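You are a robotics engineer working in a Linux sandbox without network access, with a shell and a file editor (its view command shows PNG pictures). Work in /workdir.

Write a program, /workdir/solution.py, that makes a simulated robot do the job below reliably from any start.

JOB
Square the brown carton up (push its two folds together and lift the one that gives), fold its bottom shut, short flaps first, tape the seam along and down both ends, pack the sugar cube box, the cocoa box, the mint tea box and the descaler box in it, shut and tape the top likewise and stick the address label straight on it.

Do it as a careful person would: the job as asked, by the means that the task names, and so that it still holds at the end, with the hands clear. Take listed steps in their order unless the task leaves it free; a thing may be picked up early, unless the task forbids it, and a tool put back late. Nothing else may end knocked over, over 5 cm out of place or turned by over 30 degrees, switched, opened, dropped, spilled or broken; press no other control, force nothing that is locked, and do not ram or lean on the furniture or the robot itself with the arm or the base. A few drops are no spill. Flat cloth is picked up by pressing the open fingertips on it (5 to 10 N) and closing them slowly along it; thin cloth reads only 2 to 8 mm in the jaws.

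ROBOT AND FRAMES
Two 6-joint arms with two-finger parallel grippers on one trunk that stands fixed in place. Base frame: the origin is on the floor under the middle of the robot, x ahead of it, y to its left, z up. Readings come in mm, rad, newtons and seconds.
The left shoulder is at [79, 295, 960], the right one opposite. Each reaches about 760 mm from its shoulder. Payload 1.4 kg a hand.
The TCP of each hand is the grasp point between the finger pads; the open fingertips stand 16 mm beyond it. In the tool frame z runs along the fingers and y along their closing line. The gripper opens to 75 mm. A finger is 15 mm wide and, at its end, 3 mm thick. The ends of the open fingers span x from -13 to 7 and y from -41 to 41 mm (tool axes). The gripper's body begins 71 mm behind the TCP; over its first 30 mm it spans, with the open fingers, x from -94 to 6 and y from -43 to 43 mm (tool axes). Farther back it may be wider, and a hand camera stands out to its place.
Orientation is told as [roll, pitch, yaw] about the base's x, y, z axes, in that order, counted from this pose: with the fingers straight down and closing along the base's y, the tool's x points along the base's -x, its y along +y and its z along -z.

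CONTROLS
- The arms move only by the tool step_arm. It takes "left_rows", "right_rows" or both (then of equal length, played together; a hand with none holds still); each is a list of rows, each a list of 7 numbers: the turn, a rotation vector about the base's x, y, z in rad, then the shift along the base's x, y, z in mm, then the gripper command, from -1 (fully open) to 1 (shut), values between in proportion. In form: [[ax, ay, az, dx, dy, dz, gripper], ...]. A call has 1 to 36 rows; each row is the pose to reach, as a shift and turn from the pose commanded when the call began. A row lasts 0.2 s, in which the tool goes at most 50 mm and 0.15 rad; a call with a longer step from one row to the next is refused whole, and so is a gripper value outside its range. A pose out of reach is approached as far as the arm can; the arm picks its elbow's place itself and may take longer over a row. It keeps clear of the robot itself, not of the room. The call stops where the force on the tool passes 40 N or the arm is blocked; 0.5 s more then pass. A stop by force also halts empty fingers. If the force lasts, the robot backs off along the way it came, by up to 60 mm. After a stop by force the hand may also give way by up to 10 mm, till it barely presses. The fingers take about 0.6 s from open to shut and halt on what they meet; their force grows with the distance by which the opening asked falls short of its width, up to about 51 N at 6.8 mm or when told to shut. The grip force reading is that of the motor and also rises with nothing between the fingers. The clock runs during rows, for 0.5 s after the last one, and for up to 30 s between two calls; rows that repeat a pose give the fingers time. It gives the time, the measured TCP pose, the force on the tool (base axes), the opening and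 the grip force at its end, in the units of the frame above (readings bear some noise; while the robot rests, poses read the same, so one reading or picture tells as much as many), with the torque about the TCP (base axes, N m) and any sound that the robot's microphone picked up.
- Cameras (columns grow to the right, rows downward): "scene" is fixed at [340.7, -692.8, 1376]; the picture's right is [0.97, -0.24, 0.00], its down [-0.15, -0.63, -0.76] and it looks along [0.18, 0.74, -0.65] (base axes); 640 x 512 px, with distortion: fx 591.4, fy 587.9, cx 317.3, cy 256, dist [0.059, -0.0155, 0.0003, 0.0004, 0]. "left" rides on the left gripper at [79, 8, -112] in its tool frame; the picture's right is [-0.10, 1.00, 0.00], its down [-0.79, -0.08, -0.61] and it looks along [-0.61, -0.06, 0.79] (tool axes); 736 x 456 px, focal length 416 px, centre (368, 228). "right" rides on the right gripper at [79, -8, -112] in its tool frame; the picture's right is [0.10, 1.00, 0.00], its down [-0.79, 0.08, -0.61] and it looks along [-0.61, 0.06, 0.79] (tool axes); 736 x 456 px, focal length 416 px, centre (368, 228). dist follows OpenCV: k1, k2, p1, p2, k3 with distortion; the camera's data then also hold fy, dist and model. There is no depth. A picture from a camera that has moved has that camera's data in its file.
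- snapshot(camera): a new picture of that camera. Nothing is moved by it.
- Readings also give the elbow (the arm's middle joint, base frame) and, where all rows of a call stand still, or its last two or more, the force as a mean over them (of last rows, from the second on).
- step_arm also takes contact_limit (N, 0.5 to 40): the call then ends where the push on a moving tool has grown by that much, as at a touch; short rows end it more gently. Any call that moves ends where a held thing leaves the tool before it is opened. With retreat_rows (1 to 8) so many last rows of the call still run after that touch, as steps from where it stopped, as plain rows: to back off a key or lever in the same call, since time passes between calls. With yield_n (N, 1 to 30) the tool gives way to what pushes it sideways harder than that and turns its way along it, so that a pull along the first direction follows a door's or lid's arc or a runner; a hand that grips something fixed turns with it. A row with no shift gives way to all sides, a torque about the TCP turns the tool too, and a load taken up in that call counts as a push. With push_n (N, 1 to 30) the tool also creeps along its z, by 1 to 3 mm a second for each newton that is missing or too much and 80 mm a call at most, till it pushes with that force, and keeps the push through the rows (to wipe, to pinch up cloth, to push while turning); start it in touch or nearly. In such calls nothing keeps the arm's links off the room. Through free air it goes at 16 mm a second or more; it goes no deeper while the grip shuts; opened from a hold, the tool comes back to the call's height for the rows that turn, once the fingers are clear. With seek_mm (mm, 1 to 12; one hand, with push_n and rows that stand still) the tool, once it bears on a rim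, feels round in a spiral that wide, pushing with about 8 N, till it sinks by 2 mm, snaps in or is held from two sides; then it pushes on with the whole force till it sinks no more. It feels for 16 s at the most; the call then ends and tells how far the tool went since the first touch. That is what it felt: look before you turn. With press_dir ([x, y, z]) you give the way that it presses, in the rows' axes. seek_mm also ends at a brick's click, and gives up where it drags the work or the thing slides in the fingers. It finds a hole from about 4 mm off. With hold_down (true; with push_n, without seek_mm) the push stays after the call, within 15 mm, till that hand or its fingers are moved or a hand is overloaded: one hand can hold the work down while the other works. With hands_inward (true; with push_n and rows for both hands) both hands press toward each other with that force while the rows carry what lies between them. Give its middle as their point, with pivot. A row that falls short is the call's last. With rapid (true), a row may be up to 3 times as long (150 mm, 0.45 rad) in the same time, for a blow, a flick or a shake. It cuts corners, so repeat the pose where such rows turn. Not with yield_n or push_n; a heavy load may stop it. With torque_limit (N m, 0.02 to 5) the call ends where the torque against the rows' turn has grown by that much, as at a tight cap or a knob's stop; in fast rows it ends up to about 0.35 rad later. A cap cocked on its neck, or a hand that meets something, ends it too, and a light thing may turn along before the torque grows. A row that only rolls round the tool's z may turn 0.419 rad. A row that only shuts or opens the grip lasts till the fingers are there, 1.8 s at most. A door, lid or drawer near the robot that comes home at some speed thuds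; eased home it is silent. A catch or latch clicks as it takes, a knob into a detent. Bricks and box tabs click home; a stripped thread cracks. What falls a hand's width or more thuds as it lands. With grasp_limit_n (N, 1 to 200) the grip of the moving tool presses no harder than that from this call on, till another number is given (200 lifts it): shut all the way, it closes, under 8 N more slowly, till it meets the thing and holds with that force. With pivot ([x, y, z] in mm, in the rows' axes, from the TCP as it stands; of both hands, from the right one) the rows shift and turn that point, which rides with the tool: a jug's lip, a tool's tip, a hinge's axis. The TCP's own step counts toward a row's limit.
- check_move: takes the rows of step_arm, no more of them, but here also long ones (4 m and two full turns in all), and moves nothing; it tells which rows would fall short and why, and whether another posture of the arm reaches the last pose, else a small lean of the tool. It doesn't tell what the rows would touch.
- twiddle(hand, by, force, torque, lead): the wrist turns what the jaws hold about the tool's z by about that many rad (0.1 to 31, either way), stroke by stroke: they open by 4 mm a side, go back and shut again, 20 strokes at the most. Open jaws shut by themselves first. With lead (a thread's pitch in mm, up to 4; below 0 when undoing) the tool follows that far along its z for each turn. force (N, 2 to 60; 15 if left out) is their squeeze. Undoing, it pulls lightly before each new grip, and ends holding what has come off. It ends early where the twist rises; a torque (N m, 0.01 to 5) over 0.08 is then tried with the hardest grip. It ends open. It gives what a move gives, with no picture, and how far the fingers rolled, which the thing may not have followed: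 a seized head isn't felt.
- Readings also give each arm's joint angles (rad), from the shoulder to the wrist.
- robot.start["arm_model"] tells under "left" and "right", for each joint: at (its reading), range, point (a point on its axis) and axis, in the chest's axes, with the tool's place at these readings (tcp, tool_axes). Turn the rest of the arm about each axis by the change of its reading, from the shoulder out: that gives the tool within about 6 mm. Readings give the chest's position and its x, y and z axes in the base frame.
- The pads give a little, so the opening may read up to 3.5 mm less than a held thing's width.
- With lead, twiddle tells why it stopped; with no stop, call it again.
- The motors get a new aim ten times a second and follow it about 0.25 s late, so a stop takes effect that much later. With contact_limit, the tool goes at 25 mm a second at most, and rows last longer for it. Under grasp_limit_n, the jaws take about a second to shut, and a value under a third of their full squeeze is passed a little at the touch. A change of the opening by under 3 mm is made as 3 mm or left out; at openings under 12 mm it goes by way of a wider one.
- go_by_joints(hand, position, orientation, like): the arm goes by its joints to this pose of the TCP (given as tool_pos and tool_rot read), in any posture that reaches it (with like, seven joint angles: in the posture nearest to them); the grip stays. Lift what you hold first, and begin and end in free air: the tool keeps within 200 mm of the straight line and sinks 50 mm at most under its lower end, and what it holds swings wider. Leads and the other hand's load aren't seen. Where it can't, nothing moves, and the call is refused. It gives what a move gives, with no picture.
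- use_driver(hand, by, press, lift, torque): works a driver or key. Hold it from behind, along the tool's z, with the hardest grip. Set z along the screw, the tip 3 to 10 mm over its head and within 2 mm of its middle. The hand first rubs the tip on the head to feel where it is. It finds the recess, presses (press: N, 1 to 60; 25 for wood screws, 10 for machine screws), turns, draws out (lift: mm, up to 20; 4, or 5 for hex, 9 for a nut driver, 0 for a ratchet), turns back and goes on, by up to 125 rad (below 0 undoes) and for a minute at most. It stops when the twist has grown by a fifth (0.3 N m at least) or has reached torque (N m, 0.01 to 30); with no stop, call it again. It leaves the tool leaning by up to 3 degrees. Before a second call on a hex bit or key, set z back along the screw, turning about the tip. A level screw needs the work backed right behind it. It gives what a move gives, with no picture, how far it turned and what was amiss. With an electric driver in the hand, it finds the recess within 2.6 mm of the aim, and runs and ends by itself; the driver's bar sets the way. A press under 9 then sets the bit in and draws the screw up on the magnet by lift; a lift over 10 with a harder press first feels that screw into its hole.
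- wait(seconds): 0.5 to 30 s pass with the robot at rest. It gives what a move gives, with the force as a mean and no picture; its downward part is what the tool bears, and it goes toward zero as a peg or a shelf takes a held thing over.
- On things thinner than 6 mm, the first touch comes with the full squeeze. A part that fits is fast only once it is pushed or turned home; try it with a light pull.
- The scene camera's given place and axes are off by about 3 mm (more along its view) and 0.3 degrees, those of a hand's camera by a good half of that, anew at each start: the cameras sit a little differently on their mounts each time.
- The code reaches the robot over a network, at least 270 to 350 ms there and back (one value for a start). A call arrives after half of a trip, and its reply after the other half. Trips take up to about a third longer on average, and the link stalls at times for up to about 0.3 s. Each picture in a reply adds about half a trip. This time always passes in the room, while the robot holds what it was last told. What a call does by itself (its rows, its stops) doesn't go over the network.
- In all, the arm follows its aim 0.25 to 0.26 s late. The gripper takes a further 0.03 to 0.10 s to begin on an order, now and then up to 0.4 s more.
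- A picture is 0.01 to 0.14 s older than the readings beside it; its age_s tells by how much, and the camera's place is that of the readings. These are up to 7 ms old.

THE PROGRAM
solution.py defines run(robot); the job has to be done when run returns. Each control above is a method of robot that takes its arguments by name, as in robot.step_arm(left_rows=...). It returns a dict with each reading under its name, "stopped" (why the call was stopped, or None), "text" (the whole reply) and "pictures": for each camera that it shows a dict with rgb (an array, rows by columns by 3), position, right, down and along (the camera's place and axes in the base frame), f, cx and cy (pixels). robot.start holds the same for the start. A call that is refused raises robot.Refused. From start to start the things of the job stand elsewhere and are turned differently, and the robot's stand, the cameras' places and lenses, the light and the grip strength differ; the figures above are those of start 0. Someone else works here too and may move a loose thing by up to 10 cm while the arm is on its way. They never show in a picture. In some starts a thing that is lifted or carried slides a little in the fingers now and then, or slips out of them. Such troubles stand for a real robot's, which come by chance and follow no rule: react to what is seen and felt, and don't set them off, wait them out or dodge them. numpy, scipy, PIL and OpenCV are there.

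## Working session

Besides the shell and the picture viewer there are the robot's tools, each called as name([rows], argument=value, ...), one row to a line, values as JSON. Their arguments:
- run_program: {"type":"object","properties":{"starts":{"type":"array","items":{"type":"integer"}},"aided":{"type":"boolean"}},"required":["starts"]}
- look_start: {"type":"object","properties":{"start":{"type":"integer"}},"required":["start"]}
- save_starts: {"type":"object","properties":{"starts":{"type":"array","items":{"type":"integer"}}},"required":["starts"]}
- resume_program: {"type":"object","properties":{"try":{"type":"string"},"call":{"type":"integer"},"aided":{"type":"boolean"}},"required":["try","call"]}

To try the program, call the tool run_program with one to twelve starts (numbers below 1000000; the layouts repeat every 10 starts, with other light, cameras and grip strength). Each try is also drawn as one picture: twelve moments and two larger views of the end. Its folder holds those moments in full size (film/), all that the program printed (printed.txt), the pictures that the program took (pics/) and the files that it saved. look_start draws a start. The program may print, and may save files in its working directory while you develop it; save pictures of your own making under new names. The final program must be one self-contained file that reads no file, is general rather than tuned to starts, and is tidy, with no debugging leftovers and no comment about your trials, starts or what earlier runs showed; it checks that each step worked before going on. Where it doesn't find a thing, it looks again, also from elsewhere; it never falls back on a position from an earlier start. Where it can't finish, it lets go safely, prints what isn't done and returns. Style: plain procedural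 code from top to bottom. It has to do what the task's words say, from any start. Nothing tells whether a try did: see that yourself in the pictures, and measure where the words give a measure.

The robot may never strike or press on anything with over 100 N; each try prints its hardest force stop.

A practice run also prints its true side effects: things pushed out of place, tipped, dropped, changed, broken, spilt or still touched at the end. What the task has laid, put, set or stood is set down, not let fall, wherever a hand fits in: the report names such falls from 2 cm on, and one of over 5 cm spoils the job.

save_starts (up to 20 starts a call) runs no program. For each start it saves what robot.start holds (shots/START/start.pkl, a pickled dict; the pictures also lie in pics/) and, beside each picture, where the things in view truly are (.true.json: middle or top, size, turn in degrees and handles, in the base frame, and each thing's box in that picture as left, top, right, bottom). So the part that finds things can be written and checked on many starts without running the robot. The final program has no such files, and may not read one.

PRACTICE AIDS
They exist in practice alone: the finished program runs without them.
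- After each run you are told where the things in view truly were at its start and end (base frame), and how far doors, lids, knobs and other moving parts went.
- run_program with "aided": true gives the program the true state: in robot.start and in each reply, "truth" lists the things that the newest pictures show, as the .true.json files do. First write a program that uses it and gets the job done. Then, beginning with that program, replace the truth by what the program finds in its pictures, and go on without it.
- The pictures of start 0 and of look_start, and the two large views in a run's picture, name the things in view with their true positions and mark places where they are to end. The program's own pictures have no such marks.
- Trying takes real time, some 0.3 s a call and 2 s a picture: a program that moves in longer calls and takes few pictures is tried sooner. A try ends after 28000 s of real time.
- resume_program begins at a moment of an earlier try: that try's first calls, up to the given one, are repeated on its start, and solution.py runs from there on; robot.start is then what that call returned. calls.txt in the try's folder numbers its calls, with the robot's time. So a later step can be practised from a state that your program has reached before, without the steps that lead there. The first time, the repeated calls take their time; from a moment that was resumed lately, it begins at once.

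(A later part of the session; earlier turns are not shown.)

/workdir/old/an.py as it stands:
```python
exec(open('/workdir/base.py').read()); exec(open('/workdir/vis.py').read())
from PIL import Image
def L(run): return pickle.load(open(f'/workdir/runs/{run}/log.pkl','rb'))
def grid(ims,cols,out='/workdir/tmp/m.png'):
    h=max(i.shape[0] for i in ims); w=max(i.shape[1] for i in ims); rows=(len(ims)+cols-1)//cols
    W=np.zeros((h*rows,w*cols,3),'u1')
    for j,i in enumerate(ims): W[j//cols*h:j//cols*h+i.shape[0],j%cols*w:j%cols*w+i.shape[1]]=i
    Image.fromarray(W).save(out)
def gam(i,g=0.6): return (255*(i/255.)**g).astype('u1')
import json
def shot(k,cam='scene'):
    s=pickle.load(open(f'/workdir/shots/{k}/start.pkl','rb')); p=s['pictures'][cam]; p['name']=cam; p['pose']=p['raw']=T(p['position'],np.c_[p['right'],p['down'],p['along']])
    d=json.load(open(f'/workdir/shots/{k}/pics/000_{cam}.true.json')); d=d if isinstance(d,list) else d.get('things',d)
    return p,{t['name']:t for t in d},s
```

```bash
cd /workdir; awk '/^#### Taping/{f=1} f{print NR": "$0} /^#### Turning/{if(f)exit}' steps.py | head -330
```

```text
397: #### Taping
398: # The hand's pose in the gun's frame: for taping, and turned about for carrying it.
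399: TAPE_GRASP=pose([-190,32.5,-7],DOWN@Rz(PI))
400: def carry_grasp(tilt=35): return pose([-190-tilt*0.186,32.5,-7],Ry(-rad(tilt))@DOWN)
401: def rolled(grasp,roll):
402:     """A grasp turned about the handle, to reach farther out. The gun turns with it as the fingers shut."""
403:     return pose([0,32.5,0],Rx(roll))@pose([0,-32.5,0])@grasp@pose([0,0,-16*abs(roll)])
404: def take_gun(grasp,roll=0.):
405:     inspect('tape gun','right',[-165,45,0],330)
406:     P=G.things['tape gun']@rolled(grasp,roll); travel({'right':50},right=shift(P,EZ*70))
407:     settle('right',within=6); move(15,right=shift(P,EZ*12)); settle('right'); move(5,right=P); settle('right'); grip('right',0,grasp_limit_n=200)
408:     require(17<width('right')<27,'the fingers did not get the handle')
409:     hold('right','tape gun',grasp,GUN_BALLS); G.weight['right']=(4.5,ap(inv(grasp),[-125,50,0])); move(8,right=shift(P,EZ*40))
410: def gun_fitness(place,grasps,points): return fitness('right',50,(shift(place@grasp,EZ*z) for grasp in grasps for z in(0,70)),points)
411: def carry_gun(place):
412:     """Take the gun to a place by a grasp that is within reach at both ends, or else halfway there."""
413:     points=np.r_[surroundings('tape gun'),cloud(panels(G.carton))]; source=G.things['tape gun']
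414:     ways=list(product((0,0.15,-0.15,0.3,-0.3,0.45,-0.45),[carry_grasp(tilt) for tilt in(35,20,50,5)]+[TAPE_GRASP]))
415:     def ratings(way):
416:         roll,grasp=way
417:         for A,held in((source,rolled(grasp,roll)),(place,grasp)): yield from(2*rating for rating in gun_fitness(A,[held],points))
418:     if min(ratings(best(ways,ratings)))<-5: place=blend(source,place,0.5)
419:     roll,grasp=best(ways,ratings); log('  carry',roll,grasp[:3,2]); take_gun(grasp,roll); lay('right',place)
420: def turn_gun():
421:     """Lay the gun so that it can be taken for taping."""
422:     home=G.homes['tape gun']; points=surroundings('tape gun'); others=np.r_[points,cloud(panels(G.carton))]
423:     if min(gun_fitness(G.things['tape gun'],[TAPE_GRASP],points))>0.5: return
424:     options=sorted(product(range(0,-101,-20),[-25],rad(range(20,81,6))),key=lambda x: 60*x[2]-x[0])
425:     def ratings(place):
426:         yield from gun_fitness(place,(TAPE_GRASP,carry_grasp()),points); yield from spaced(ap(place,GUN_SOLIDS),others,50)
427:     carry_gun(best((slid(home,*x,HUB) for x in options),ratings))
428: def return_gun():
429:     home=G.homes['tape gun']
430:     if alike(G.things['tape gun'],home,15,0.1): return
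431:     carry_gun(home); park(); find('tape gun')
432:     require(alike(G.things['tape gun'],home,25,0.17),'the tape gun is not back in its place')
433: def gun_pose(M,y,z,lean):
434:     """The gun with its roller at (y, z) over the carton's seam and its handle leaning toward the left end."""
435:     x=-EZ*np.cos(lean)-EY*np.sin(lean); up=EZ*np.sin(lean)-EY*np.cos(lean)
436:     return M@pose([0,y,z],np.c_[x,up,np.cross(x,up)])
437: def roller_pose(M,grasp,y,z,lean,force=(0,0)): return press('right',gun_pose(M,y,z,lean)@grasp,M[:3,:3]@np.r_[0,force],inv(grasp)[:3,3])
438: def straddle_pose(M,y,z,force=0.): return press('left',tip(ap(M,[0,y,z]),M[:3,:3]@facing(-PI/2,0.55),NAIL),-EZ*force)
439: def aside_pose(M): return toward('left',tip(ap(M,[100,30,100]),facing(-PI/2,1.1)),M[:3,0]*40)
440: def steady_pose(M,z,force=0.): return press('left',tip(ap(M,[55,-8,z]),facing(-1.6,1.28)),-EZ*force)
441: def steady(M):
442:     """Bear down on the carton: harder while it is empty, and less hard where the arm counts that as being blocked."""
443:     for force in np.array([1,0.8,0.6])*(12 if on_flaps() else 8):
444:         try: move(8,hold=1,left=[steady_pose(M,58),steady_pose(M,58,force)]); return
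445:         except Trouble: continue
446: def gun_gap(P,guns):
447:     """Least distance from the left arm, with its hand at P, to the gun in any of these poses."""
448:     if room('left',P)<0: return -99.
449:     return min(balls_gap(links('left',angles('left',P)),np.c_[ap(gun,GUN_BALLS[:,:3]),GUN_BALLS[:,3]]) for gun in guns)
450: # How far the gun leans at the far edge, and on the far end, where its blade must stay off the wall.
451: GUN_LEAN,WALL_LEAN=rad(57),rad(62)
452: def place_for_taping():
453:     """Bring the carton to where the long flaps can be rolled down and the seam taped."""
454:     points=surroundings(); others=surroundings('tape gun')
455:     def ratings(M):
456:         yield reachable('right',roller_pose(M,TAPE_GRASP,121,1,WALL_LEAN,(-5,0)))*3
457:         yield reachable('left',steady_pose(M,58,12)); yield (gun_gap(steady_pose(M,58),[gun_pose(M,y,58,GUN_LEAN) for y in(92,123)])-12-4*G.tries)/24
458:         if on_flaps(): yield shove_reach('right',M,[(1.2,0.7),(1.2,0.9),(1.2,1.15)])
459:         guns=[gun_pose(M,*at) for at in((-150,16,0),(-119,6,0),(-100,64,0),(92,64,GUN_LEAN),(121,1,GUN_LEAN),(139,1,rad(30)))]
460:         yield from fitness('right',22,[P@TAPE_GRASP for P in guns]+[keep_pose(M,90)],others)
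461:         yield from fitness('left',40,[steady_pose(M,52),aside_pose(M),straddle_pose(M,45,118),straddle_pose(M,45,52,13)],points)
462:         yield from fitness('left',40,(roll_pose(M,side,a,back) for side in(1,-1) for a,back in((0,50),(0,0),(rad(78),0),(rad(47),60))),points)
463:         yield from spaced(panels(placed(M)),points); yield from spaced([part for P in guns for part in ap(P,GUN_SOLIDS)],others,12)
464:     station(places(505,-100,middle()[2,3],[145,140,135,150,130]),ratings)
465: def sight_gun():
466:     """The grasp by which the right hand truly holds the gun, from where the left camera sees the tape over its roller."""
467:     grasp=G.held['right'].grasp; p=snap('left'); p['open']=arm_shadow(p,'left',joints('left'))==0; p=without(p,panels(G.carton))
468:     across=np.arange(-60,61); pixels=project(p,ap(here('right')@inv(grasp),[[(x,-10,z) for z in across] for x in range(-60,1,4)]))
469:     profile=(lookup(p['open'],pixels)*(lookup(coloured(p,'tape'),pixels)-0.5)).mean(0); score=np.convolve(profile,np.ones(49),'same')
470:     aside=across[score.argmax()]; log('  gun aside',aside,'score %.1f'%score.max())
471:     require(score.max()>5 and abs(aside-4)<22,'the tape gun has slid in the fingers'); return shift(grasp,-EZ*aside)
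472: def straddle(M):
473:     """Hold both long flaps down with the left hand, one under each finger."""
474:     settle('left'); move(10,left=straddle_pose(M,45,100)); settle('left')
475:     for z,force,opening in((88,1,72),(78,4,64),(68,7,54),(60,9,45),(54,11,38),(52,13,34)): move(8,openings={'left':opening},left=straddle_pose(M,45,z,force))
476:     see_carton(G.outcomes[0],retreat=False); x,_,z=ap(inv(middle())@here('left'),NAIL); log('  straddle',x,z)
477:     require(abs(x)<17 and z<60,'the fingers do not hold both long flaps down')
478: def run_gun():
479:     """Hold the long flaps down, run the gun up one end, along the seam and down the other end, and cut."""
480:     M=middle(); grasp=G.held['right'].grasp; push=5; down=8; tail=6; line=steer=0.
481:     def roller(*at): return roller_pose(shift(M,M[:3,0]*(line+steer)),grasp,*at)
482:     def found(): return ap(inv(M)@here('right'),inv(grasp)[:3,3])
483:     def roll(stride,*stages):
484:         """Take the roller through these stages, steer it back toward its line, and tell where it has got to."""
485:         nonlocal steer
486:         move(stride,0.04,1,right=[roller(*at) for at in stages]); steer=np.clip(steer+0.6*(line-found()[0]),-15,15); log('  roll',found(),round(steer))
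487:         return found()[1:]
488:     def round_edge(start,lean,depth):
489:         """Feel the roller on round an edge until it is this deep under the face that it leaves, whose angle from upright is start."""
490:         def normal(a): return np.array([np.sin(a),np.cos(a)])
491:         place=first=found()[1:]; lead=6
492:         for _ in range(18):
493:             sunk=(first-place)@normal(start)
494:             if sunk>depth: return place
495:             a=start+np.arccos(np.clip(1-(sunk-1)/17,0,1)); onward=normal(a+PI/2)
496:             force=0.5*onward-3.5*normal(min(a+0.3*(sunk>3),start+PI/2)); before=place; place=roll(8,(*(place+lead*onward),lean,force))
497:             lead=lead+4 if(place-before)@onward<2.5 else 6
498:         raise Trouble('the roller does not go round an edge')
499:     expect(folded(upper_flaps(G.carton),SHUT),G.carton)
500:     travel({'left':75},right=toward('right',roller(-140,60,0),EZ*45),left=straddle_pose(M,45,118)); grasp=sight_gun()
501:     move(15,right=[roller(-150,z,0) for z in(60,tail+10)]); confirm_carton(); straddle(M); M=middle(); listen()
502:     # The tape rips off its roll as long as it is being laid, and snaps where it parts.
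503:     for line,force in((0,push),(0,6.5),(11,6),(-11,6)):
504:         steer=0.; move(10,right=roller(-128,tail,0)); settle('right',point=inv(grasp)[:3,3])
505:         roll(4,(-119,tail,0),*[(-119,tail,0,(force,0))]*2); log('  touch',found())
506:         if 'rip' in listen(): break
507:     else: raise Trouble('the tape does not catch on the carton')
508:     roll(4,(-119,42,0,(push,0))); top=round_edge(-PI/2,0,20)[1]; sounds=[listen()]
509:     for y in(-70,-40,-10): roll(5,(y,top,0,(0,-down)))
510:     # The tape now holds the flaps. The left hand makes way, and steadies the carton from behind the gun.
511:     move(10,left=[straddle_pose(M,45,50,4),straddle_pose(M,45,52),straddle_pose(M,60,85)]); travel({'left':0},left=aside_pose(M))
512:     for part in np.linspace(0,1,13)[1:].reshape(3,4): roll(5,*[(95*t-10,top,GUN_LEAN*t,(0,-down)) for t in part])
513:     roll(5,(92,top,GUN_LEAN,(0,-push))); move(12,left=[steady_pose(M,z) for z in(90,64)]); settle('left'); steady(M)
514:     round_edge(0,GUN_LEAN,4); sounds.append(listen()); log('  far')
515:     roll(5,(122,35,WALL_LEAN)); aim=14; y,z=roll(4,(119,31,WALL_LEAN,(-push,0)),(119,aim,WALL_LEAN,(-push,0)))
516:     for _ in range(4):
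517:         if z<2 or 'snap' in G.heard: break
518:         aim-=min(z,10); y,z=roll(4,(119,aim,WALL_LEAN,(-push,0)))
519:     log('  down',y,z)
520:     for lean in rad([50,43,36,29,22]):
521:         if 'snap' not in G.heard: roll(4,(y+max(0,rad(42)-lean)*26,z,lean,(-3,0)))
522:     sounds.append(listen().partition('snap')[0]); log('  sounds',sounds)
523:     G.rips=[0 if 'snap' in sound else sound.count('rip') for sound in sounds]
524:     move(6,right=roller(y+18,z,rad(30))); move(12,left=[steady_pose(M,z) for z in(58,85)]); park('left'); move(12,right=roller(y+25,z+90,rad(30)))
525: def far_tail():
526:     """How far the left camera sees the tape go down the carton's far end."""
527:     M=middle(); p=overlook('left',ap(M,[0,108,20]),230,0,0.7); park()
528:     if p is None: return 0
529:     strips=[share(p,'tape',[ap(M,block((-12,108,z),(12,108.2,z+4)))]) for z in range(44,-30,-4)]; log('  tail',np.array(strips))
530:     return 4+4*np.argmin(np.greater([*strips,0],0.4))
531: def tape():
532:     """Tape the seam at the upper end of the carton, and see that the tape lies on it."""
533:     if not any(G.rips):
534:         turn_gun(); place_for_taping(); take_gun(TAPE_GRASP); run_gun(); lay('right',G.held['right'].source)
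535:     review(folded(upper_flaps(G.carton),SHUT)); scene=snap('scene'); (near,along,far),G.rips=G.rips,[0,0,0]
536:     seam=[share(scene,'tape',[ap(middle(),block((-12,y,52),(12,y+15,52.2)))]) for y in range(-97,90,15)]; log('  seam',np.array(seam))
537:     require(near and along>5,'the tape did not run off in one piece'); require(min(seam)>0.3,'the tape does not cover the seam')
538:     require(far>1 or far and far_tail()>30,'the tape does not go down the far end')
539: 
540: #### Packing
541: # For each box: its place in the carton, and the tilt of the hand that brings it.
542: SLOTS={'sugar cube box':(-31,48,0.06),'cocoa box':(31,48,0.06),'mint tea box':(31,-48,0.41),'descaler box':(-31,-48,0.41)}
543: def box_grasp(name):
544:     _,y,tilt=SLOTS[name]; return pose([6*np.sign(y),0,G.sizes[name][2]/2-3],facing(0,tilt))
545: def stow_pose(M,name,x,y,z,lean=0.):
546:     """The hand with a box whose lowest edge is at height z over (x, y) of the carton, leaning away from the long wall."""
547:     size=G.sizes[name]; pitch=max(0,np.interp(z,[-15,15,70],[0,0.2,0.4])-SLOTS[name][2])
548:     return M@pose([x,y,z+size[2]/2+size[1]/2*abs(np.sin(lean))],Rz(-PI/2)@Rx(lean)@Ry(-pitch))@box_grasp(name)
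549: def stow_way(name):
550:     x,y,_=SLOTS[name]; lean=0.24*np.sign(x)
551:     return [(0,110,108),(0,0.6*y,70),(0.9*x,y,15,lean),(x,y,-12,lean),(x,y,-48,lean)]
552: def pack_places(c):
553:     """Places for the standing carton c, rated by whether all slots are within reach and its splayed flaps leave the boxes free."""
554:     points=surroundings(); c=folded(upper_flaps(c)[2:],[-0.6*SPLAY[h] for h in SIDE],c)
555:     picks=[shift(G.things[name]@box_grasp(name),EZ*z) for name in BOXES if name in G.things for z in(0,50)]
556:     def ratings(M):
557:         yield from fitness('left',60,(stow_pose(M,name,*at) for name in BOXES for at in stow_way(name)[::2]),points)
558:         walls=panels(placed(M,c)); yield from spaced(walls,points); walls=cloud(walls,20)
559:         for P in picks: yield hand_gaps(P,75,walls).min()/12
560:         yield splay_leans(M,points)[1]
561:     return places(425,-40,803.7,[118,126,134,142,150,156]),ratings
562: def grasp_fitness(name,P,points): return fitness('left',G.sizes[name][1]+16,(P@pose([0,0,-back]) for back in(0,25,50)),points)
563: def arrive(h,**options):
564:     """Settle a hand where nothing ought to hold it up."""
565:     require(norm(miss(h))<20,f'something is in the way of the {h} hand'); settle(h,**options)
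566:     require(norm(miss(h))<8,f'something is in the way of the {h} hand')
567: def take_box(name,grasp):
568:     """Take a box by its long sides and lift it."""
569:     size=G.sizes[name]; above=pose([0,0,42/grasp[2,2]])
570:     travel({'left':75},left=G.things[name]@grasp@above); arrive('left'); spot(name,'left'); P=G.things[name]@grasp
571:     move(10,openings={'left':size[1]+18},left=P@pose([0,0,-28])); arrive('left'); move(8,left=P); arrive('left',within=2.5); grip('left',0,grasp_limit_n=25)
572:     require(abs(width('left')-size[1])<5,f'the fingers did not get the {name}')
573:     hold('left',name,grasp,np.array([(u*(size[0]/2-20),v*8,0,26) for u in(-1,0,1) for v in(-1,1)]))
574:     move(12,left=[shift(P,EZ*8),shift(P@pose([0,0,-42]),EZ*8)])
575: def make_way(poses,w):
576:     """Slide the carton away from these poses of the left hand."""
577:     M=middle(); points=surroundings()
578:     def ratings(N):
579:         walls=panels(placed(N)); yield from spaced(walls,points,10); yield min(hand_gaps(P,w,cloud(walls,20)).min() for P in poses)/15
580:     station(places(M[0,3]+20,M[1,3]-40,M[2,3],np.degrees(azimuth(M[:3,1]))+np.array([0,12,-12])),ratings)
581: def draw_box(name):
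582:     """Press the fingertips on a box and slide it toward where it first stood."""
583:     others=surroundings(name); way=(G.homes[name]-G.things[name])[:3,3]; down=-EZ*5; pull=unit(way)*3
584:     def at(R,t,z=0.,force=(0,0,0)):
585:         B=G.things[name]; return press('left',tip(B[:3,3]+way*t-unit(way)*5+EZ*(G.sizes[name][2]/2+z),B[:3,:3]@R,NAIL),force,NAIL)
586:     def poses(R): return [at(R,t,z) for t in(0,1) for z in(0,70)]
587:     R=best([facing(heading,tilt) for tilt in(0.4,0.6,0.2) for heading in(PI/2,-PI/2,0,PI)],lambda R: fitness('left',20,poses(R),others))
588:     make_way(poses(R),20); inspect(name,'left',[0,0,0],220); log('  draw',way,R[:,2])
589:     travel({'left':20},left=at(R,0,70)); move(12,left=at(R,0,14)); arrive('left'); move(6,hold=1,left=[at(R,0),at(R,0,0,down)])
590:     move(6,hold=1,left=[at(R,t,0,down+pull) for t in np.linspace(0,1,6)]); move(8,left=[at(R,1,0,down),at(R,1),at(R,1,70)])
591:     park(); G.things[name]=shift(G.things[name],way); find(name)
592: def spare_grasp(name):
593:     """The grasp that has most room on a box both where it is and where it first stood, and its rating."""
594:     others=surroundings(name); ways=sorted(product(np.arange(-0.3,0.8,0.15),(0,PI),range(-30,31,15)),key=lambda way: abs(way[0]-0.15)+way[1]+abs(way[2])/60)
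595:     def ratings(grasp): return(rating for A in(G.things[name],G.homes[name]) for rating in grasp_fitness(name,A@grasp,others))
596:     grasp=best([pose([along,0,G.sizes[name][2]/2-3],facing(heading,tilt)) for tilt,heading,along in ways],ratings)
597:     return grasp,min(ratings(grasp))
598: def free_box(name):
599:     """Where the hand has no room to take a box as its slot needs it, bring it back to where it first stood."""
600:     home=G.homes[name]
601:     if not alike(G.things[name],home,20,PI) and(G.tries>2 or spare_grasp(name)[1]<0.4): draw_box(name)
602:     place=G.things[name]; points=np.r_[surroundings(name),cloud(panels(G.carton))]
603:     if alike(place,home,15,0.2) or min(grasp_fitness(name,place@box_grasp(name),points))>0.3: return
604:     grasp,_=spare_grasp(name); make_way([place@grasp@pose([0,0,-back]) for back in(0,50)],75)
605:     take_box(name,grasp); lay('left',home)
606: def pack(name):
607:     """Set a box down in its slot."""
608:     if name not in G.things: return
609:     free_box(name); station(*pack_places(G.carton)); take_box(name,box_grasp(name)); size=G.sizes[name]; M=middle(); way=stow_way(name); x,y,_,lean=way[-1]
610:     travel(left=stow_pose(M,name,*way[0])); confirm_carton()
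611:     move(12,left=[stow_pose(M,name,*at) for at in way[1:3]]); settle('left'); move(6,left=[stow_pose(M,name,*at) for at in way[3:]])
612:     P=G.aim['left']; move(5,hold=1,left=press('left',P,-EZ*1.2)); high=here('left')[2,3]-P[2,3]; log('  stowed',high)
613:     require(width('left')>size[1]-5,f'the {name} has slipped out of the fingers'); require(high<12,f'the {name} does not go down into the carton')
614:     release('left'); grip('left',size[1]+9,grasp_limit_n=200)
615:     move(12,left=[stow_pose(M,name,*at) for at in((x,y,-15,lean),(0.8*x,y,10,lean),way[1],(0,90,85))])
616:     inside=share(snap('left'),BOXES[name][0],[ap(M@pose([x,y,size[2]/2-47],Rz(PI/2)),block(-size/2,size/2))]); log('  in slot',inside)
617:     if inside>0.15: return
618:     park(); outside=locate(name,[snap('scene')],G.homes[name],*USUAL[name][1:])
619:     if outside is not None: G.things[name]=outside; raise Trouble(f'the {name} is not in the carton')
620: 
621: #### The label
622: LABEL_GRASP=tip([-43,0,0],facing(0,rad(70),-PI/2))
623: def label_pose(M,height,force=0.):
624:     """The left hand with the label's free end on the carton's top and its held end this high."""
625:     y=np.sqrt(100**2-min(height-3,52)**2)-57
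626:     return press('left',M@tip([-37,y,52.1+height],facing(-PI/2,rad(70),-PI/2)),-EZ*force)
627: def dab_pose(M,x,y,height,force=0.): return press('right',tip(ap(M,[x,y,52.1+height]),M[:3,:3]@facing(0.4,0.6),NAIL),-EZ*force)
628: def peel_label():
629:     """Peel the label off its feeder by the end that stands out."""
630:     inspect('label','left',[0,0,0],240); B=G.things['label']; P=B@LABEL_GRASP
631:     travel({'left':38},left=shift(P,-B[:3,0]*50)); move(8,left=shift(P,-B[:3,0]*26)); settle('left'); move(6,left=P); settle('left'); grip('left',0)
632:     move(5,hold=1,left=[shift(P,EZ*up-B[:3,0]*back) for back,up in((15,0),(40,3),(70,8),(100,20),(110,60))])
633:     left=share(snap('scene'),'white',[ap(B,LABEL)]); log('  label left',left)
634:     require(left<0.4,'the label has stayed on its feeder')
635:     hold('left','label',LABEL_GRASP,np.array([[0,0,0,45.],[40,0,-10,45]])); G.things['feeder']=B
636: def stick_label():
637:     """Lay the label along the carton's top and press it on."""
638:     require(G.held['left'],'the label has been lost'); M=middle()
639:     travel(left=label_pose(M,100)); confirm_carton()
640:     move(8,left=label_pose(M,68)); settle('left'); move(4,hold=1,left=[label_pose(M,height) for height in(52,40,25,12,5)])
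641:     settle('left'); move(4,hold=1,left=label_pose(M,4,1))
642:     travel({'right':30},right=dab_pose(M,-37,-20,35)); move(8,right=dab_pose(M,-37,-20,10)); settle('right')
643:     move(6,hold=1,right=[dab_pose(M,-37,-20,0,force) for force in(0,6)])
644:     release('left'); grip('left',8); move(4,hold=1,left=shift(label_pose(M,4),M[:3,1]*45+EZ*4)); move(12,left=shift(label_pose(M,4),M[:3,1]*70+EZ*50)); park('left')
645:     for y in(-45,0,20,45):
646:         move(10,right=[G.aim['right']]+[dab_pose(M,-37,y,10)]); move(6,hold=1,right=[dab_pose(M,-37,y,0,force) for force in(0,6)])
647:     move(10,right=[dab_pose(M,-37,45,height) for height in(0,40)]); review(G.carton)
648:     on=share(snap('scene'),'white',[ap(middle()@pose([-37,0,52.1],Rz(PI/2)),LABEL)]); log('  label on',on)
649:     require(on>0.4,'the label is not on the carton')
```

```bash
cd /workdir; cat tmp/lean.py; echo ------; cat tmp/wl.py; echo -----; cat exp_std.py; echo ----; cat dev.py; echo; grep -l "does not go down the far" runs/1[5-8]*/dbg.txt runs/1[5-8]*/printed.txt 2>/dev/null
```

```text
import re,glob,sys,numpy as np
num=lambda s: np.array([float(x) for x in s.split()])
rows=[]
for d in sorted(sum((glob.glob(f'runs/{p}*') for p in sys.argv[1:]),[])):
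    try: L=open(d+'/dbg.txt').read().split('\n')
    except: continue
    st=None
    for l in L:
        if l.startswith('== '): st=l.split()[1]
        m=re.match(r'\s+SEE carton \[([^\]]*)\] (\S+)',l)
        if m: c=num(m[1]); hd=np.radians(float(m[2]))
        m=re.match(r'#\d+ t=\S+ R \[([^\]]*)\] e=\[([^\]]*)\] F=\[([^\]]*)\]',l)
        if m: tcp=num(m[1]); F=num(m[3])
        m=re.match(r'\s+roll \[([^\]]*)\]',l)
        if m:
            r=num(m[1]); ey=np.array([np.cos(hd),np.sin(hd),0]); t=tcp-c; lean=np.degrees(np.arctan2(t@ey-r[1],t[2]-r[2])+np.arctan2(32.5,190))
            if 'seq' in globals() and seq is not None: seq.append((r[1],r[2],lean))
        if l.startswith('  touch'): near=num(re.search(r'\[([^\]]*)\]',l)[1])[1]; seq=None
        if l.startswith('  far'): seq=[]
        if l.startswith('  down'): k=len(seq)
        if l.startswith('  sounds'):
            far=eval(l[9:])[2].count('rip'); rows.append((far,d[5:],st,near,seq,k))
for far,d,st,near,seq,k in sorted(rows,key=lambda r:(r[0],r[4][r[5]-1][2])):
    print(far,d,st,'%.0f'%near,' '.join('(%.0f,%.0f,%.0f)'%s for s in seq[:k]),'|',len(seq)-k,'%.0f'%seq[-1][2])
------
exec(open('an.py').read()); VERB=False
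np.set_printoptions(precision=2,suppress=True,linewidth=200)
DEV.n,s=pickle.load(open(f'runs/180_start127/st_20.pkl','rb')); vars(G).update(s); G.tries=0
M=middle(); print(LIMITS.T)
def most(M,z,grasp=TAPE_GRASP):
    return max([l for l in range(40,90) if room('right',roller_pose(M,grasp,119,z,rad(l),(-5,0)))>0.02],default=0)
for tilt in(-20,-10,0,10,20):
    g=pose([-190,32.5,-7],Ry(rad(tilt))@DOWN@Rz(PI)); print(tilt,[most(M,z,g) for z in(31,20,10,1)],angles('right',roller_pose(M,g,119,1,rad(62),(-5,0))))
for hd in(130,140,150,160):
    print('heading',hd)
    for x in(460,490,520,550):
        print(x,[most(pose([x,y,804],Rz(rad(hd-90))),1) for y in(-160,-130,-100,-70,-40)])
-----
import glob
CASES={'110_start4*/st_1':2}; LAST=99; RETRY=1
def run(robot):
    DEV.keep=1; first=0; last=LAST
    try:
        if robot.start['clock']>5:
            found={p[14:-4]:v for k,v in CASES.items() for p in glob.glob('/workdir/runs/'+k+'.pkl')}
            def unlike(k):
                r=pickle.load(open('/workdir/runs/'+k+'.pkl','rb'))[1]['last']
                return abs(r['clock']-robot.start['clock'])/3+sum(norm(np.subtract(r[h+'_tool_pos'],robot.start[h+'_tool_pos'])) for h in SIDE)
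            case=min(found,key=unlike); load(robot,case); log('CASE',case,unlike(case)); first=int(case.split('_')[-1])+1; last=found[case]; hook(case)
        else: begin(Spy(robot))
        for i,(name,step,*args) in list(enumerate(JOB))[first:last+1]:
            DEV.stage=i; log('==',i,name,'%.0fs'%time.process_time(),time.strftime('%H:%M:%S'))
            if not RETRY: step(*args)
            elif not attempt(name,step,args): attempt('free the hands',free_hands,()); break
            save(str(i))
        log('== END',time.strftime('%H:%M:%S'))
    except Exception: log(traceback.format_exc(limit=-4))
    dump()
def hook(case): pass
----

import pickle,os,time,traceback
np.set_printoptions(precision=1,suppress=True,linewidth=220)
LOGF=[]; PICS=[]; DEV=SimpleNamespace(n=0,truth={},stage='',sup={})
def log(*a):
    if not LOGF: LOGF.append(open('dbg.txt','w'))
    print(*a,file=LOGF[0],flush=True)
class Spy:
    def __init__(s,r): s.r=r; s.start=r.start; s.Refused=getattr(r,'Refused',KeyError)
    def __getattr__(s,name):
        def call(**k):
            DEV.n+=1; r=getattr(s.r,name)(**k)
            if name=='snapshot': DEV.truth={t['name']:t for t in r.get('truth',[])}; return r
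            extra=[l for l in r['text'].split('\n') if not l.startswith(('left_','right_','chest','clock','left joints','right joints'))]
            hs=[h for h in SIDE if h+'_rows' in k or k.get('hand')==h]; old=G.last; G.last=r
            log(f'#{DEV.n} t={r["clock"]:.0f}',*[f'{h[0].upper()} {here(h)[:3,3]} e={miss(h)} F={np.array(r.get(h+"_mean force",r[h+"_wrist_force"]))} w={width(h)};' for h in hs],extra or '')
            G.last=old; return r
        return call
def keep_picture(p):
    if 'keep' in vars(DEV): PICS.append(dict(n=DEV.n,stage=DEV.stage,p={k:v for k,v in p.items() if k!='open'},open=np.packbits(p['open']),truth=DEV.truth,G=pickle.dumps({k:v for k,v in vars(G).items() if k not in('robot','drawings')})))
def dump(): pickle.dump(PICS,open('log.pkl','wb'))
def save(name):
    pickle.dump((DEV.n,{k:v for k,v in vars(G).items() if k!='robot'}),open(f'st_{name}.pkl','wb')); log('SAVED',name,'call',DEV.n)
def load(robot,path):
    DEV.n,d=pickle.load(open('/workdir/runs/'+path+'.pkl','rb')); vars(G).update(d); G.robot=Spy(robot)
    G.heard=''; G.tries=0; G.rips=[0,0,0]; G.rise=8.8
    if 'homes' not in d: G.homes=dict(G.things); G.homes['tape gun']=G.gun_home; G.sought=None
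def true_carton(truth,c):
    t={k.replace('brown carton','').strip():v for k,v in truth.items() if k.startswith('brown carton')}; skew=c.skew; fl=c.flaps.copy()
    for n in ('left wall','right wall'):
        if n in t: skew=rad(t[n]['now'])
    if 'back wall' in t: skew=PI-rad(t['back wall']['now'])
    keys=['','right wall','back wall','left wall']+[f'{n} {e} flap' for e in('bottom','top') for n in('front','right','back','left')]
    for i,k in enumerate(keys[4:]):
        if k in t: fl[i]=rad(t[k]['now'])
    P=panels(carton(np.eye(4),skew,fl)).mean(1); idx=[i for i,k in enumerate(keys) if k in t]
    if len(idx)<3: return None
    A=P[idx]; B=np.array([t[keys[i]]['centre'] for i in idx]); R,_=Rotation.align_vectors(B-B.mean(0),A-A.mean(0))
    return carton(pose(B.mean(0)-R.apply(A.mean(0)),R.as_matrix()),skew,fl)
def true_thing(truth,name):
    t=truth.get({'tape gun':'red tape gun','label':'address label'}.get(name,name))
    if t is None: return None
    M=pose(t['centre'],Rz(rad(t['yaw'])))
    return M@pose([141.5,-51,0]) if name=='tape gun' else M@pose([0,0,0],Rz(PI/2)) if name=='label' else M
def compare(*a):
    try: compare_(*a)
    except Exception as e: log('  compare failed',e)
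def compare_(name,c=None):
    d=np.degrees
    if name=='carton':
        c=c or G.carton; t=true_carton(DEV.truth,c); M=middle(c); out=['  SEE carton',M[:3,3].round(),round(d(azimuth(M[:3,1]))),'sk',round(d(c.skew)),d(c.flaps).round().astype(int)]
        if t: N=middle(t); out+=['err',M[:3,3]-N[:3,3],round(d(azimuth(M[:3,1])-azimuth(N[:3,1])),1),'true sk',round(d(t.skew)),d(t.flaps).round().astype(int),'tilt',round(d(apart(pose([0,0,0],inv(N)[:3,:3]@t.frame[:3,:3]),pose([0,0,0],inv(M)[:3,:3]@c.frame[:3,:3]))[1]))]
        return log(*out)
    M=G.things[name]; N=true_thing(DEV.truth,name)
    log('  SEE',name,M[:3,3].round(),round(d(azimuth(M[:3,0]))),*([] if N is None else ['err',(inv(N)@M)[:3,3],round((d(azimuth((inv(N)@M)[:3,0]))+90)%180-90,1)]))
def worst_lack(h,way,w,things,given,ends):
    out=[]
    for n,q in enumerate(np.concatenate([np.linspace(a,b,20) for a,b in zip(way,way[1:])])):
        c=clearances(h,q,w,things); d=np.minimum(28,np.min([gaps+50*abs(q-end).max() for gaps,end in zip(given,ends)],0))-3-c; out.append((d.max(),n,d.argmax(),c[d.argmax()]))
    d,n,k,c=max(out); return '' if d<5 else f"({(list(G.things)+['trunk']+['carton']*bool(G.carton)+['table','arm'])[k]} gap {c:.0f} at {n/20:.1f})"

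runs/153_start85/dbg.txt
runs/154_start95/dbg.txt
runs/180_start138/dbg.txt
runs/153_start85/printed.txt
runs/154_start95/printed.txt
runs/180_start138/printed.txt
runs/186_start1015/printed.txt
runs/186_start1017/printed.txt
```

```bash
cd /workdir; cat main.py; cat runs/186_start1017/printed.txt; cat runs/186_start1015/printed.txt
```

```text
#### The job
def begin(robot):
    G.robot=robot; G.last=robot.start; G.errors={'left':np.zeros(18),'right':np.zeros(18),'scene':np.zeros(6)}
    G.sent,G.q,G.aim,G.lag,G.trim,G.park,G.things,G.held,G.load,G.weight=({} for _ in range(10))
    G.opening={h:75. for h in SIDE}; G.adrift=set(); G.heard=''
    G.gains={name:np.full(3,1/80) for name in('scene',*SIDE)}; G.carton=G.sought=None; G.outcomes=[]; G.rips=[0,0,0]; G.rise=8.8
    G.sizes={name:np.array(size,float) for name,(_,size) in BOXES.items()}
    for h in SIDE: forget_aim(h); release(h)
    p=snap('scene'); G.drawings=np.zeros_like(p['open']); choose_parking(p)
CLOSING=[('fold the far long flap',fold_long,1),('fold the near long flap',fold_long,-1),('turn the tape gun',turn_gun),('tape the seam',tape)]
JOB=[('calibrate',calibrate),('find the things',survey),('open the carton',open_folds),('square the carton',overbend),('turn the bottom up',tumble,False),('fold the short bottom flaps',fold_short,rad(152)),*CLOSING,
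    ('lay the carton down',tumble,True),('stand the carton up',stand_up),('splay the short top flaps',splay),
    *[(f'pack the {name}',pack,name) for name in BOXES],('fold the short top flaps',fold_short,rad(132)),*CLOSING,('put the tape gun back',return_gun),('peel the label off',peel_label),('stick the label on',stick_label)]
def give_way(*ways):
    """Shift the hands by the first of these ways that the arms can go."""
    for way in ways:
        try: move(10,**{h:toward(h,G.aim[h],d) for h,d in way.items()}); return
        except Trouble:
            for h in way: anchor(h)
def at_carton(h):
    """Whether a hand's fingertips are in the carton or among its upper flaps."""
    return G.carton and G.carton.skew>OPENED and not lying(G.carton) and all(abs(ap(inv(middle())@here(h),TIP))<[85,115,135])
def free_hands():
    """Stop pressing, let go of a flap, back off, and put back what the hands still hold."""
    for h in SIDE:
        if h in G.adrift: anchor(h)
        G.trim[h]=np.zeros(6); held=G.held[h]
        if held and held.name!='label' and width(h)<12: G.things[held.name]=held.source; G.sought=held.name; release(h)
    busy=[h for h in SIDE if abs(G.q[h]-G.park[h]).max()>0.01]
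    if busy: give_way({h:miss(h) for h in busy})
    for h in busy:
        if not G.held[h] and G.opening[h]==0 and width(h)>1: grip(h,min(75,width(h)+14),grasp_limit_n=200)
        for _ in range(4):
            give_way({h:EZ*45 if G.held[h] else G.aim[h][:3,2]*-45},{h:EZ*45},{h:EX*30+EZ*30},{h:EZ*30-EX*30})
            if not at_carton(h): break
    for h in SIDE:
        if G.held[h] and G.held[h].name!='label': lay(h,G.held[h].source)
    park(*sorted(SIDE,reverse=G.tries%2==0))
def recover():
    """After a step has gone wrong, look at everything anew and bring the carton back if it has been moved."""
    free_hands(); before=G.carton
    if not G.things: return
    see_carton(before,*G.outcomes); scene=snap('scene')
    for name in set(G.things)&{'label',*BOXES}:
        M=locate(name,[scene],G.things[name],*USUAL[name][1:])
        if M is not None: G.things[name]=M; compare(name)
    if G.sought in G.things: find(G.sought,scene); G.sought=None
    square=abs(G.carton.skew-PI/2)<0.2 and lying(G.carton)==lying(before) and abs(before.skew-PI/2)<0.2
    if square and not G.held['left'] and not alike(middle(),middle(before),30,0.2): slide(middle(before))
def attempt(name,step,arguments):
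    """Try a step a few times, whatever it is that goes wrong. Tells whether it worked."""
    for G.tries in range(5):
        try:
            if G.tries: recover()
            step(*arguments); expect(); return True
        except Exception as trouble: print(f'Could not {name}: {trouble}.'); log('TROUBLE',trouble,[(fr.name,fr.lineno) for fr in traceback.extract_tb(trouble.__traceback__)][1:-1])
    return False
def run(robot):
    begin(robot)
    for done,(name,step,*arguments) in enumerate(JOB):
        if attempt(name,step,arguments): continue
        attempt('free the hands',free_hands,()); print('Not done:',', '.join(name for name,*_ in JOB[done:])); return
    print('The carton is packed, taped and labelled.')
Could not tape the seam: the tape does not go down the far end.
Could not tape the seam: the tape does not go down the far end.
Could not tape the seam: the tape does not go down the far end.
Could not tape the seam: the tape does not go down the far end.
Could not tape the seam: the tape does not go down the far end.
Could not put the tape gun back: the tape gun is not back in its place.
The carton is packed, taped and labelled.
Could not tape the seam: the tape does not go down the far end.
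Could not tape the seam: the tape does not go down the far end.
The carton is packed, taped and labelled.
```

```bash
cd /workdir; python3 tmp/lean.py 153 154 16 17 180 | cut -c1-170 | awk 'NR<=40 || NR%6==0'
```

```text
1 180_start138 9 -115 (126,35,61) (113,20,62) (113,9,62) (113,-2,63) | 4 -1
1 153_start85 9 -112 (122,41,62) (111,24,63) (112,12,63) (112,2,63) (111,0,63) | 4 -1
1 154_start95 9 -111 (124,40,62) (111,23,63) (111,13,63) (111,2,64) (111,-2,64) | 4 -2
1 180_start123 9 -114 (123,34,61) (104,17,64) (104,6,64) (104,1,64) | 4 -1
2 175_start118 9 -116 (123,37,61) (114,19,62) (114,9,62) (113,-0,62) | 4 -1
2 153_start80 9 -115 (122,39,61) (114,19,62) (115,8,62) (114,1,62) | 4 -1
2 175_start118 21 -114 (124,36,62) (117,19,62) (118,8,62) (118,0,62) | 2 -1
2 154_start92 9 -114 (125,37,61) (113,20,62) (113,11,62) (113,-0,62) | 3 -0
2 180_start127 9 -113 (124,35,61) (113,18,62) (113,8,62) (113,0,62) | 4 -1
2 175_start112 9 -115 (123,37,61) (113,18,62) (113,8,62) (113,1,62) | 4 0
2 153_start82 21 -115 (122,37,62) (116,20,62) (116,2,63) (116,1,63) | 4 -1
2 154_start96 9 -115 (122,39,62) (113,23,63) (112,12,63) (112,1,63) | 4 -1
2 175_start114 9 -115 (124,40,62) (115,23,63) (114,12,63) (114,3,63) (115,0,63) | 4 -0
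2 175_start112 21 -118 (124,37,62) (118,20,62) (118,3,62) (118,-1,63) | 1 -0
2 153_start88 21 -117 (123,35,62) (118,19,62) (117,7,62) (117,-3,63) | 1 -1
2 180_start138 21 -116 (124,33,61) (111,18,62) (111,1,63) | 3 37
2 175_start110 21 -115 (122,39,61) (114,23,62) (113,10,62) (113,-8,63) | 1 -1
2 154_start94 9 -119 (123,37,61) (111,21,63) (111,10,63) (111,1,63) | 4 -0
2 153_start87 21 -112 (122,36,61) (113,19,62) (113,1,63) | 2 -0
2 154_start98 21 -116 (125,35,61) (115,19,62) (115,7,62) (115,-4,63) | 1 -1
2 154_start95 9 -112 (124,39,61) (112,23,63) (111,12,63) (112,2,63) (112,1,63) | 4 -2
2 153_start84 9 -117 (122,38,62) (110,22,63) (110,10,63) (110,1,63) | 4 -1
2 180_start134 9 -117 (123,40,62) (113,23,63) (113,12,63) (112,1,63) | 4 -0
2 153_start87 9 -112 (125,38,62) (112,19,63) (112,9,63) (112,0,63) | 3 -2
2 175_start128 21 -115 (122,36,62) (114,20,63) (114,7,63) (113,-4,63) | 1 -1
2 180_start131 9 -114 (124,39,61) (109,23,63) (110,12,63) (110,3,63) (110,-2,63) | 4 -1
2 153_start80 21 -116 (122,40,62) (114,23,62) (113,8,63) (113,-3,63) | 1 -1
2 154_start98 9 -117 (124,35,61) (113,18,63) (113,6,63) (113,-0,63) | 4 -1
2 180_start130 21 -114 (125,36,61) (118,15,62) (117,2,63) | 2 -1
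2 180_start127 21 -113 (124,40,61) (113,24,62) (112,6,63) (112,-2,63) | 2 -1
2 154_start94 21 -118 (124,36,62) (116,17,63) (116,3,63) | 1 -1
2 154_start97 21 -111 (123,38,62) (112,16,63) (112,1,64) | 4 -1
2 175_start116 21 -116 (123,40,61) (112,12,63) (113,-4,64) | 1 -1
2 180_start126 9 -115 (124,40,62) (112,24,63) (112,13,64) (111,4,64) (111,0,64) | 4 -1
2 175_start114 21 -114 (124,39,62) (116,15,63) (115,0,64) | 2 -1
2 153_start84 21 -117 (122,34,62) (114,17,63) (113,5,63) (113,-4,64) | 1 -1
2 153_start86 21 -117 (122,39,62) (112,23,63) (112,9,63) (112,-6,64) | 1 -1
2 175_start124 21 -116 (123,36,62) (114,17,63) (114,5,64) (114,-1,64) | 1 -3
2 153_start83 21 -113 (124,35,62) (114,17,63) (114,4,64) (114,-1,64) | 2 -0
2 180_start123 21 -113 (124,37,62) (110,16,63) (110,2,64) (110,-1,65) | 1 -1
3 175_start128 9 -115 (121,38,60) (110,19,61) (111,10,61) (110,-0,61) | 4 -1
3 175_start119 9 -113 (126,39,61) (114,23,62) (114,13,62) (115,5,62) (115,-2,62) | 4 -0
3 180_start125 9 -112 (125,40,61) (115,25,62) (115,14,62) (115,5,63) (116,-0,63) | 4 -1
3 180_start129 9 -116 (124,40,61) (112,23,63) (112,12,63) (113,4,63) (113,-1,63) | 4 -1
3 175_start119 21 -113 (129,38,61) (114,22,63) (114,12,63) (114,-1,63) | 2 -1
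3 180_start130 9 -114 (120,39,62) (109,24,63) (109,11,63) (108,-1,63) | 4 -1
3 154_start92 21 -115 (123,36,62) (114,21,63) (114,6,63) (115,-2,63) | 1 -1
3 153_start85 21 -112 (121,36,62) (113,17,63) (111,2,65) | 2 -0
```

```bash
cd /workdir; cat runs/186_start1017/calls.txt | cut -c1-150 | sed -n 1,5p; wc -l runs/186_start1017/calls.txt; ls runs/186_start1017/pics | wc -l; grep -n "def gun\|GUN_SOLIDS=\|GUN_BALLS=\|HUB" core.py sight.py | head; grep -n "def press" -A14 core.py; grep -n "def move" -A32 core.py
```

```text
1 0.3 s snapshot
2 3.4 s step_arm
3 7.3 s step_arm
4 7.7 s snapshot
5 8.8 s snapshot
1074 runs/186_start1017/calls.txt
304
sight.py:8:HUB=np.array([-105.5,59,0])
sight.py:9:GUN_BALLS=np.array([(0,0,0,30),(-50,15,0,38),(-105,59,0,62),(-180,32,0,22),(-230,32,0,22),(-280,32,0,22)],float)
sight.py:10:GUN_SOLIDS=[block((-295,20,-15),(-160,45,15)),block((-60,-14,-29),(14,45,29)),*[ap(pose(HUB,Rz(a)),block((-51,-21,-29),(51,21,29))) for a in np.arange(4)*PI/4]]
sight.py:11:GUN_RED=[block((-295,22,-13),(-165,43,13)),HUB+[(36*np.cos(a),36*np.sin(a),26) for a in np.arange(20)*PI/10]]
138:def press(h,M,force,point=TIP):
139-    """The aim that makes the soft arm push with this force, or as hard as it may, while its tool is held at M."""
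140-    q=angles(h,M)
141-    if q is None or not np.any(force): return M
142-    offsets,strain=flex(h,M,force,point); return posed(h,q+offsets/max(1,strain))
143-def facing(heading,tilt,roll=0.):
144-    """Tool axes with the fingers tilted from straight down toward a heading."""
145-    return Rz(heading)@Ry(-tilt)@Rz(roll)@DOWN
146-def tip(place,R,point=TIP):
147-    """Tool pose that puts a point of the tool at a place."""
148-    return pose(place-R@point,R)
149-def touch(place,normal,R):
150-    """Tool pose whose shut fingertips just reach a surface."""
151-    m=abs(R.T@normal); return tip(place+normal*(m[0]*10+m[1]*3.3),R)
152-def reading(h): return pose(G.last[h+'_tool_pos'],Rotation.from_euler('xyz',G.last[h+'_tool_rot']).as_matrix()@DOWN)
195:def move(stride,turn=None,hold=0,openings={},**goals):
196-    """Go straight through a pose or a list of poses for each hand, by at most stride and turn a row."""
197-    goals={h:[G.aim[h]]+(way if isinstance(way,list) else [way]) for h,way in goals.items()}
198-    paths={h:[] for h in goals}; turn=turn or min(0.13,stride*0.005)
199-    for k in range(1,len(next(iter(goals.values())))):
200-        n=max(steps(way[k-1],way[k],stride,turn) for way in goals.values())
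201-        for h,way in goals.items(): paths[h]+=[blend(way[k-1],way[k],(i+1)/n) for i in range(n)]
202-    play({h:path+path[-1:]*hold for h,path in paths.items()},openings)
203-def miss(h,point=TIP):
204-    """From where a point of the tool should be to where it is."""
205-    return ap(here(h),point)-ap(G.aim[h],point)
206-def settle(*hands,within=1.5,point=TIP):
207-    """In free air, take out what the hands are off their aims."""
208-    for _ in range(3):
209-        off=[h for h in hands if norm(miss(h,point))>within or apart(here(h),G.aim[h])[1]>within*0.012]
210-        if not off: return
211-        for h in off:
212-            error=G.q[h]-joints(h); lag=np.where(abs(error)>0.003,np.sign(error)*FRICTION,G.lag[h]); onward=lag*G.lag[h]>0
213-            G.trim[h]=np.clip(G.trim[h]+np.where(onward,error,error/2),-0.06,0.06); G.lag[h]=np.where(onward,G.lag[h],lag*0.6)
214-        play({h:[G.aim[h]]*2 for h in off})
215-def grip(h,opening,**options):
216-    try: play({h:[G.aim[h]]*5},{h:opening},**options)
217-    except Trouble: anchor(h); play({h:[G.aim[h]]*5},{h:opening},**options)
218-def wait(seconds): G.last=G.robot.wait(seconds=seconds)
219-
220-#### Keeping clear
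221-FINGER=np.array([(7,0,16),(-13,0,16),(7,3.5,16),(-13,3.5,16),(7,0,-71),(7,23,-62),(7,23,-71),(7,6,-8),(-62,0,-48),(-62,0,-71),(-62,23,-62),(-62,23,-71)],float)
222-HAND_BALLS=np.array([(-3,0,0,12),(-22,0,-42,36),(-44,0,-85,62),(-44,0,-150,38),(-44,0,-205,42),(80,0,-114,28),(30,0,-158,14)],float)
223-def hand_parts(w):
224-    """Convex pieces of a hand that is open by w: fingers, their slides, body, motor, camera, bracket and wrist."""
225-    parts=[FINGER*[1,s,1]+[0,s*w/2,0] for s in(1,-1)]
226-    for s in(1,-1): parts+=[block((-96,s*w/2,-72),(-36,s*(w/2+24),-50)),block((-36,s*(w/2+23),-80),(8,s*(w/2-39),-62))]
227-    parts+=[block((-94,-43,-101),(6,43,-71)),block((-76,-32,-240),(-12,32,-100)),block((62,-24,-132),(98,24,-96))]
```

```bash
cd /workdir; ls runs/186_start1017/pics | grep png | tail -75 | tr '\n' ' '; echo; grep -n snapshot runs/186_start1017/calls.txt | tail -70 | awk '{printf "%s@%s ",$1,$2}'
```

```text
366_left.png 368_scene.png 377_scene.png 427_scene.png 428_scene.png 431_scene.png 441_scene.png 444_scene.png 456_scene.png 459_scene.png 469_scene.png 471_scene.png 485_scene.png 488_scene.png 497_scene.png 499_left.png 509_scene.png 518_left.png 523_left.png 530_scene.png 539_left.png 544_left.png 552_scene.png 561_left.png 563_left.png 572_scene.png 581_left.png 584_scene.png 596_scene.png 598_scene.png 610_scene.png 613_scene.png 635_scene.png 637_scene.png 648_scene.png 650_scene.png 662_scene.png 664_right.png 675_left.png 677_scene.png 689_scene.png 738_scene.png 739_scene.png 740_scene.png 741_scene.png 743_right.png 752_left.png 754_scene.png 766_scene.png 810_scene.png 811_scene.png 812_scene.png 813_scene.png 815_right.png 824_left.png 826_scene.png 838_scene.png 878_scene.png 879_scene.png 880_scene.png 881_scene.png 883_right.png 895_left.png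 897_scene.png 909_scene.png 949_scene.png 950_scene.png 951_scene.png 952_scene.png 955_scene.png 965_scene.png 967_right.png 981_left.png 983_scene.png 997_scene.png 
481:481@1288.2 488:488@1302.8 497:497@1322.3 502:502@1332.4 510:510@1350.2 519:519@1371.3 521:521@1378.4 530:530@1395.3 539:539@1416.4 542:542@1426.5 554:554@1497.5 556:556@1507.5 568:568@1537.8 571:571@1551.1 593:593@1603.8 595:595@1614.1 606:606@1641.3 608:608@1648.8 620:620@1681.4 622:622@1686.3 633:633@1717.4 635:635@1720.3 647:647@1737.2 695:695@1856.6 696:696@1857.4 697:697@1858.4 698:698@1860.2 700:700@1864.7 709:709@1892.0 711:711@1894.9 723:723@1911.3 766:766@2024.5 767:767@2025.3 768:768@2026.2 769:769@2027.5 771:771@2032.1 780:780@2059.2 782:782@2062.1 794:794@2078.4 834:834@2187.7 835:835@2188.6 836:836@2189.5 837:837@2190.9 839:839@2195.4 851:851@2226.5 853:853@2229.3 865:865@2245.5 905:905@2355.0 906:906@2355.9 907:907@2356.8 908:908@2358.2 911:911@2372.1 921:921@2398.6 923:923@2401.9 937:937@2434.9 939:939@2437.8 953:953@2456.3 997:997@2571.7 998:998@2572.6 1000:1000@2576.0 1014:1014@2602.8 1015:1015@2603.7 1016:1016@2604.5 1018:1018@2607.8 1033:1033@2634.3 1035:1035@2639.9 1046:1046@2668.7 1048:1048@2672.6 1073:1073@2738.1 1074:1074@2738.9 
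```

```bash
cd /workdir; sed -n 647,700p runs/186_start1017/calls.txt | awk '{printf "%s@%s:%s ",$1,$2,substr($4,1,4)}'; echo; grep -n "def overlook" -A16 sight.py; grep -n "def listen" -A4 core.py; grep -n "heard" core.py; grep -h "tail" runs/1[5-8]*/dbg.txt | grep -v "fold_lean" | cut -c1-160
```

```text
647@1737.2:snap 648@1739.0:step 649@1740.3:step 650@1741.5:step 651@1742.8:step 652@1747.2:step 653@1750.2:step 654@1751.9:step 655@1753.2:step 656@1754.5:step 657@1755.9:step 658@1758.8:step 659@1761.3:step 660@1763.8:step 661@1767.6:step 662@1771.3:step 663@1776.8:step 664@1781.8:step 665@1786.3:step 666@1789.0:step 667@1792.1:step 668@1793.3:step 669@1794.6:step 670@1795.9:step 671@1798.7:step 672@1800.2:step 673@1801.6:step 674@1802.9:step 675@1804.4:step 676@1806.4:step 677@1810.3:step 678@1815.6:step 679@1818.2:step 680@1823.8:step 681@1826.3:step 682@1835.6:step 683@1837.1:step 684@1838.5:step 685@1839.8:step 686@1841.1:step 687@1842.3:step 688@1844.0:step 689@1845.4:step 690@1847.5:step 691@1848.6:go_b 692@1850.4:step 693@1852.3:step 694@1856.2:step 695@1856.6:snap 696@1857.4:snap 697@1858.4:snap 698@1860.2:snap 699@1864.4:step 700@1864.7:snap 
262:def overlook(h,target,distance,aside=0.,elevation=1.15):
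263-    """A picture of the target from a free pose of a hand, or None where there is none."""
264-    things=obstacles(); heading=azimuth(target-shoulder(h))+aside
265-    ways=product(np.arange(-1.2,1.21,0.3),np.arange(-0.45,0.31,0.15),(1,1.2,0.85,1.45))
266-    for turn,rise,scale in sorted(ways,key=lambda way: abs(way[0])*0.4+abs(way[1])+abs(way[2]-1)):
267-        M=looking(h,target,heading+turn,elevation+rise,distance*scale)
268-        if room(h,M)>0.1 and M[0,3]>180 and M[2,3]>TABLE+120 and clearances(h,angles(h,M),75,things).min()>25:
269-            travel(**{h:M},openings={h:75}); return snap(h)
270-    return None
271-def glances(h,target,distance):
272-    """Pictures of the surroundings of a place, each from elsewhere."""
273-    for offset,aside,scale in(((0,0),0,1),((0,0),0.7,1.3),((80,0),-0.7,1.3),((-80,80),0,1.3),((-80,-80),0,1.3),((80,80),0,1.3)):
274-        p=overlook(h,target+np.r_[offset,0],distance*scale,aside)
275-        if p is not None: yield p
276-def find(name,scene=None):
277-    """Find a thing in a picture of the scene, or else with a hand's camera."""
278-    place,span,turn=USUAL[name]; guess=G.things.get(name,pose([*place,TABLE])); h='right' if name in('tape gun','leaflet') else 'left'
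186:def listen():
187-    """The sounds that have been heard since this was last asked."""
188-    sounds,G.heard=G.heard,''; return sounds
189-def anchor(h):
190-    """Make the arm's aim known again after a move that was cut short."""
182:        G.last=G.robot.step_arm(**call,**options); G.heard+=G.last['text'].partition('heard:')[2].partition('\n')[0]
187:    """The sounds that have been heard since this was last asked."""
188:    sounds,G.heard=G.heard,''; return sounds
  tail [1.  1.  1.  1.  1.  0.3 0.  0.  0.  0.  0.  0.  0.  0.  0.  0.  0.  0.  0. ]
  tail [1.  1.  1.  1.  0.7 0.  0.  0.  0.  0.  0.  0.  0.  0.  0.  0.  0.  0.  0. ]
  tail [1.  1.  1.  1.  1.  1.  1.  1.  1.  0.6 0.  0.  0.  0.  0.  0.  0.  0.  0. ]
  tail [1.  1.  1.  1.  0.2 0.  0.  0.  0.  0.  0.  0.  0.  0.  0.  0.  0.  0.  0. ]
    move(15,right=[roller(-150,z,0) for z in(60,tail+10)]); confirm_carton(); straddle(M); M=middle(); listen()
    move(15,right=[roller(-150,z,0) for z in(60,tail+10)]); confirm_carton(); straddle(M); M=middle(); listen()
```

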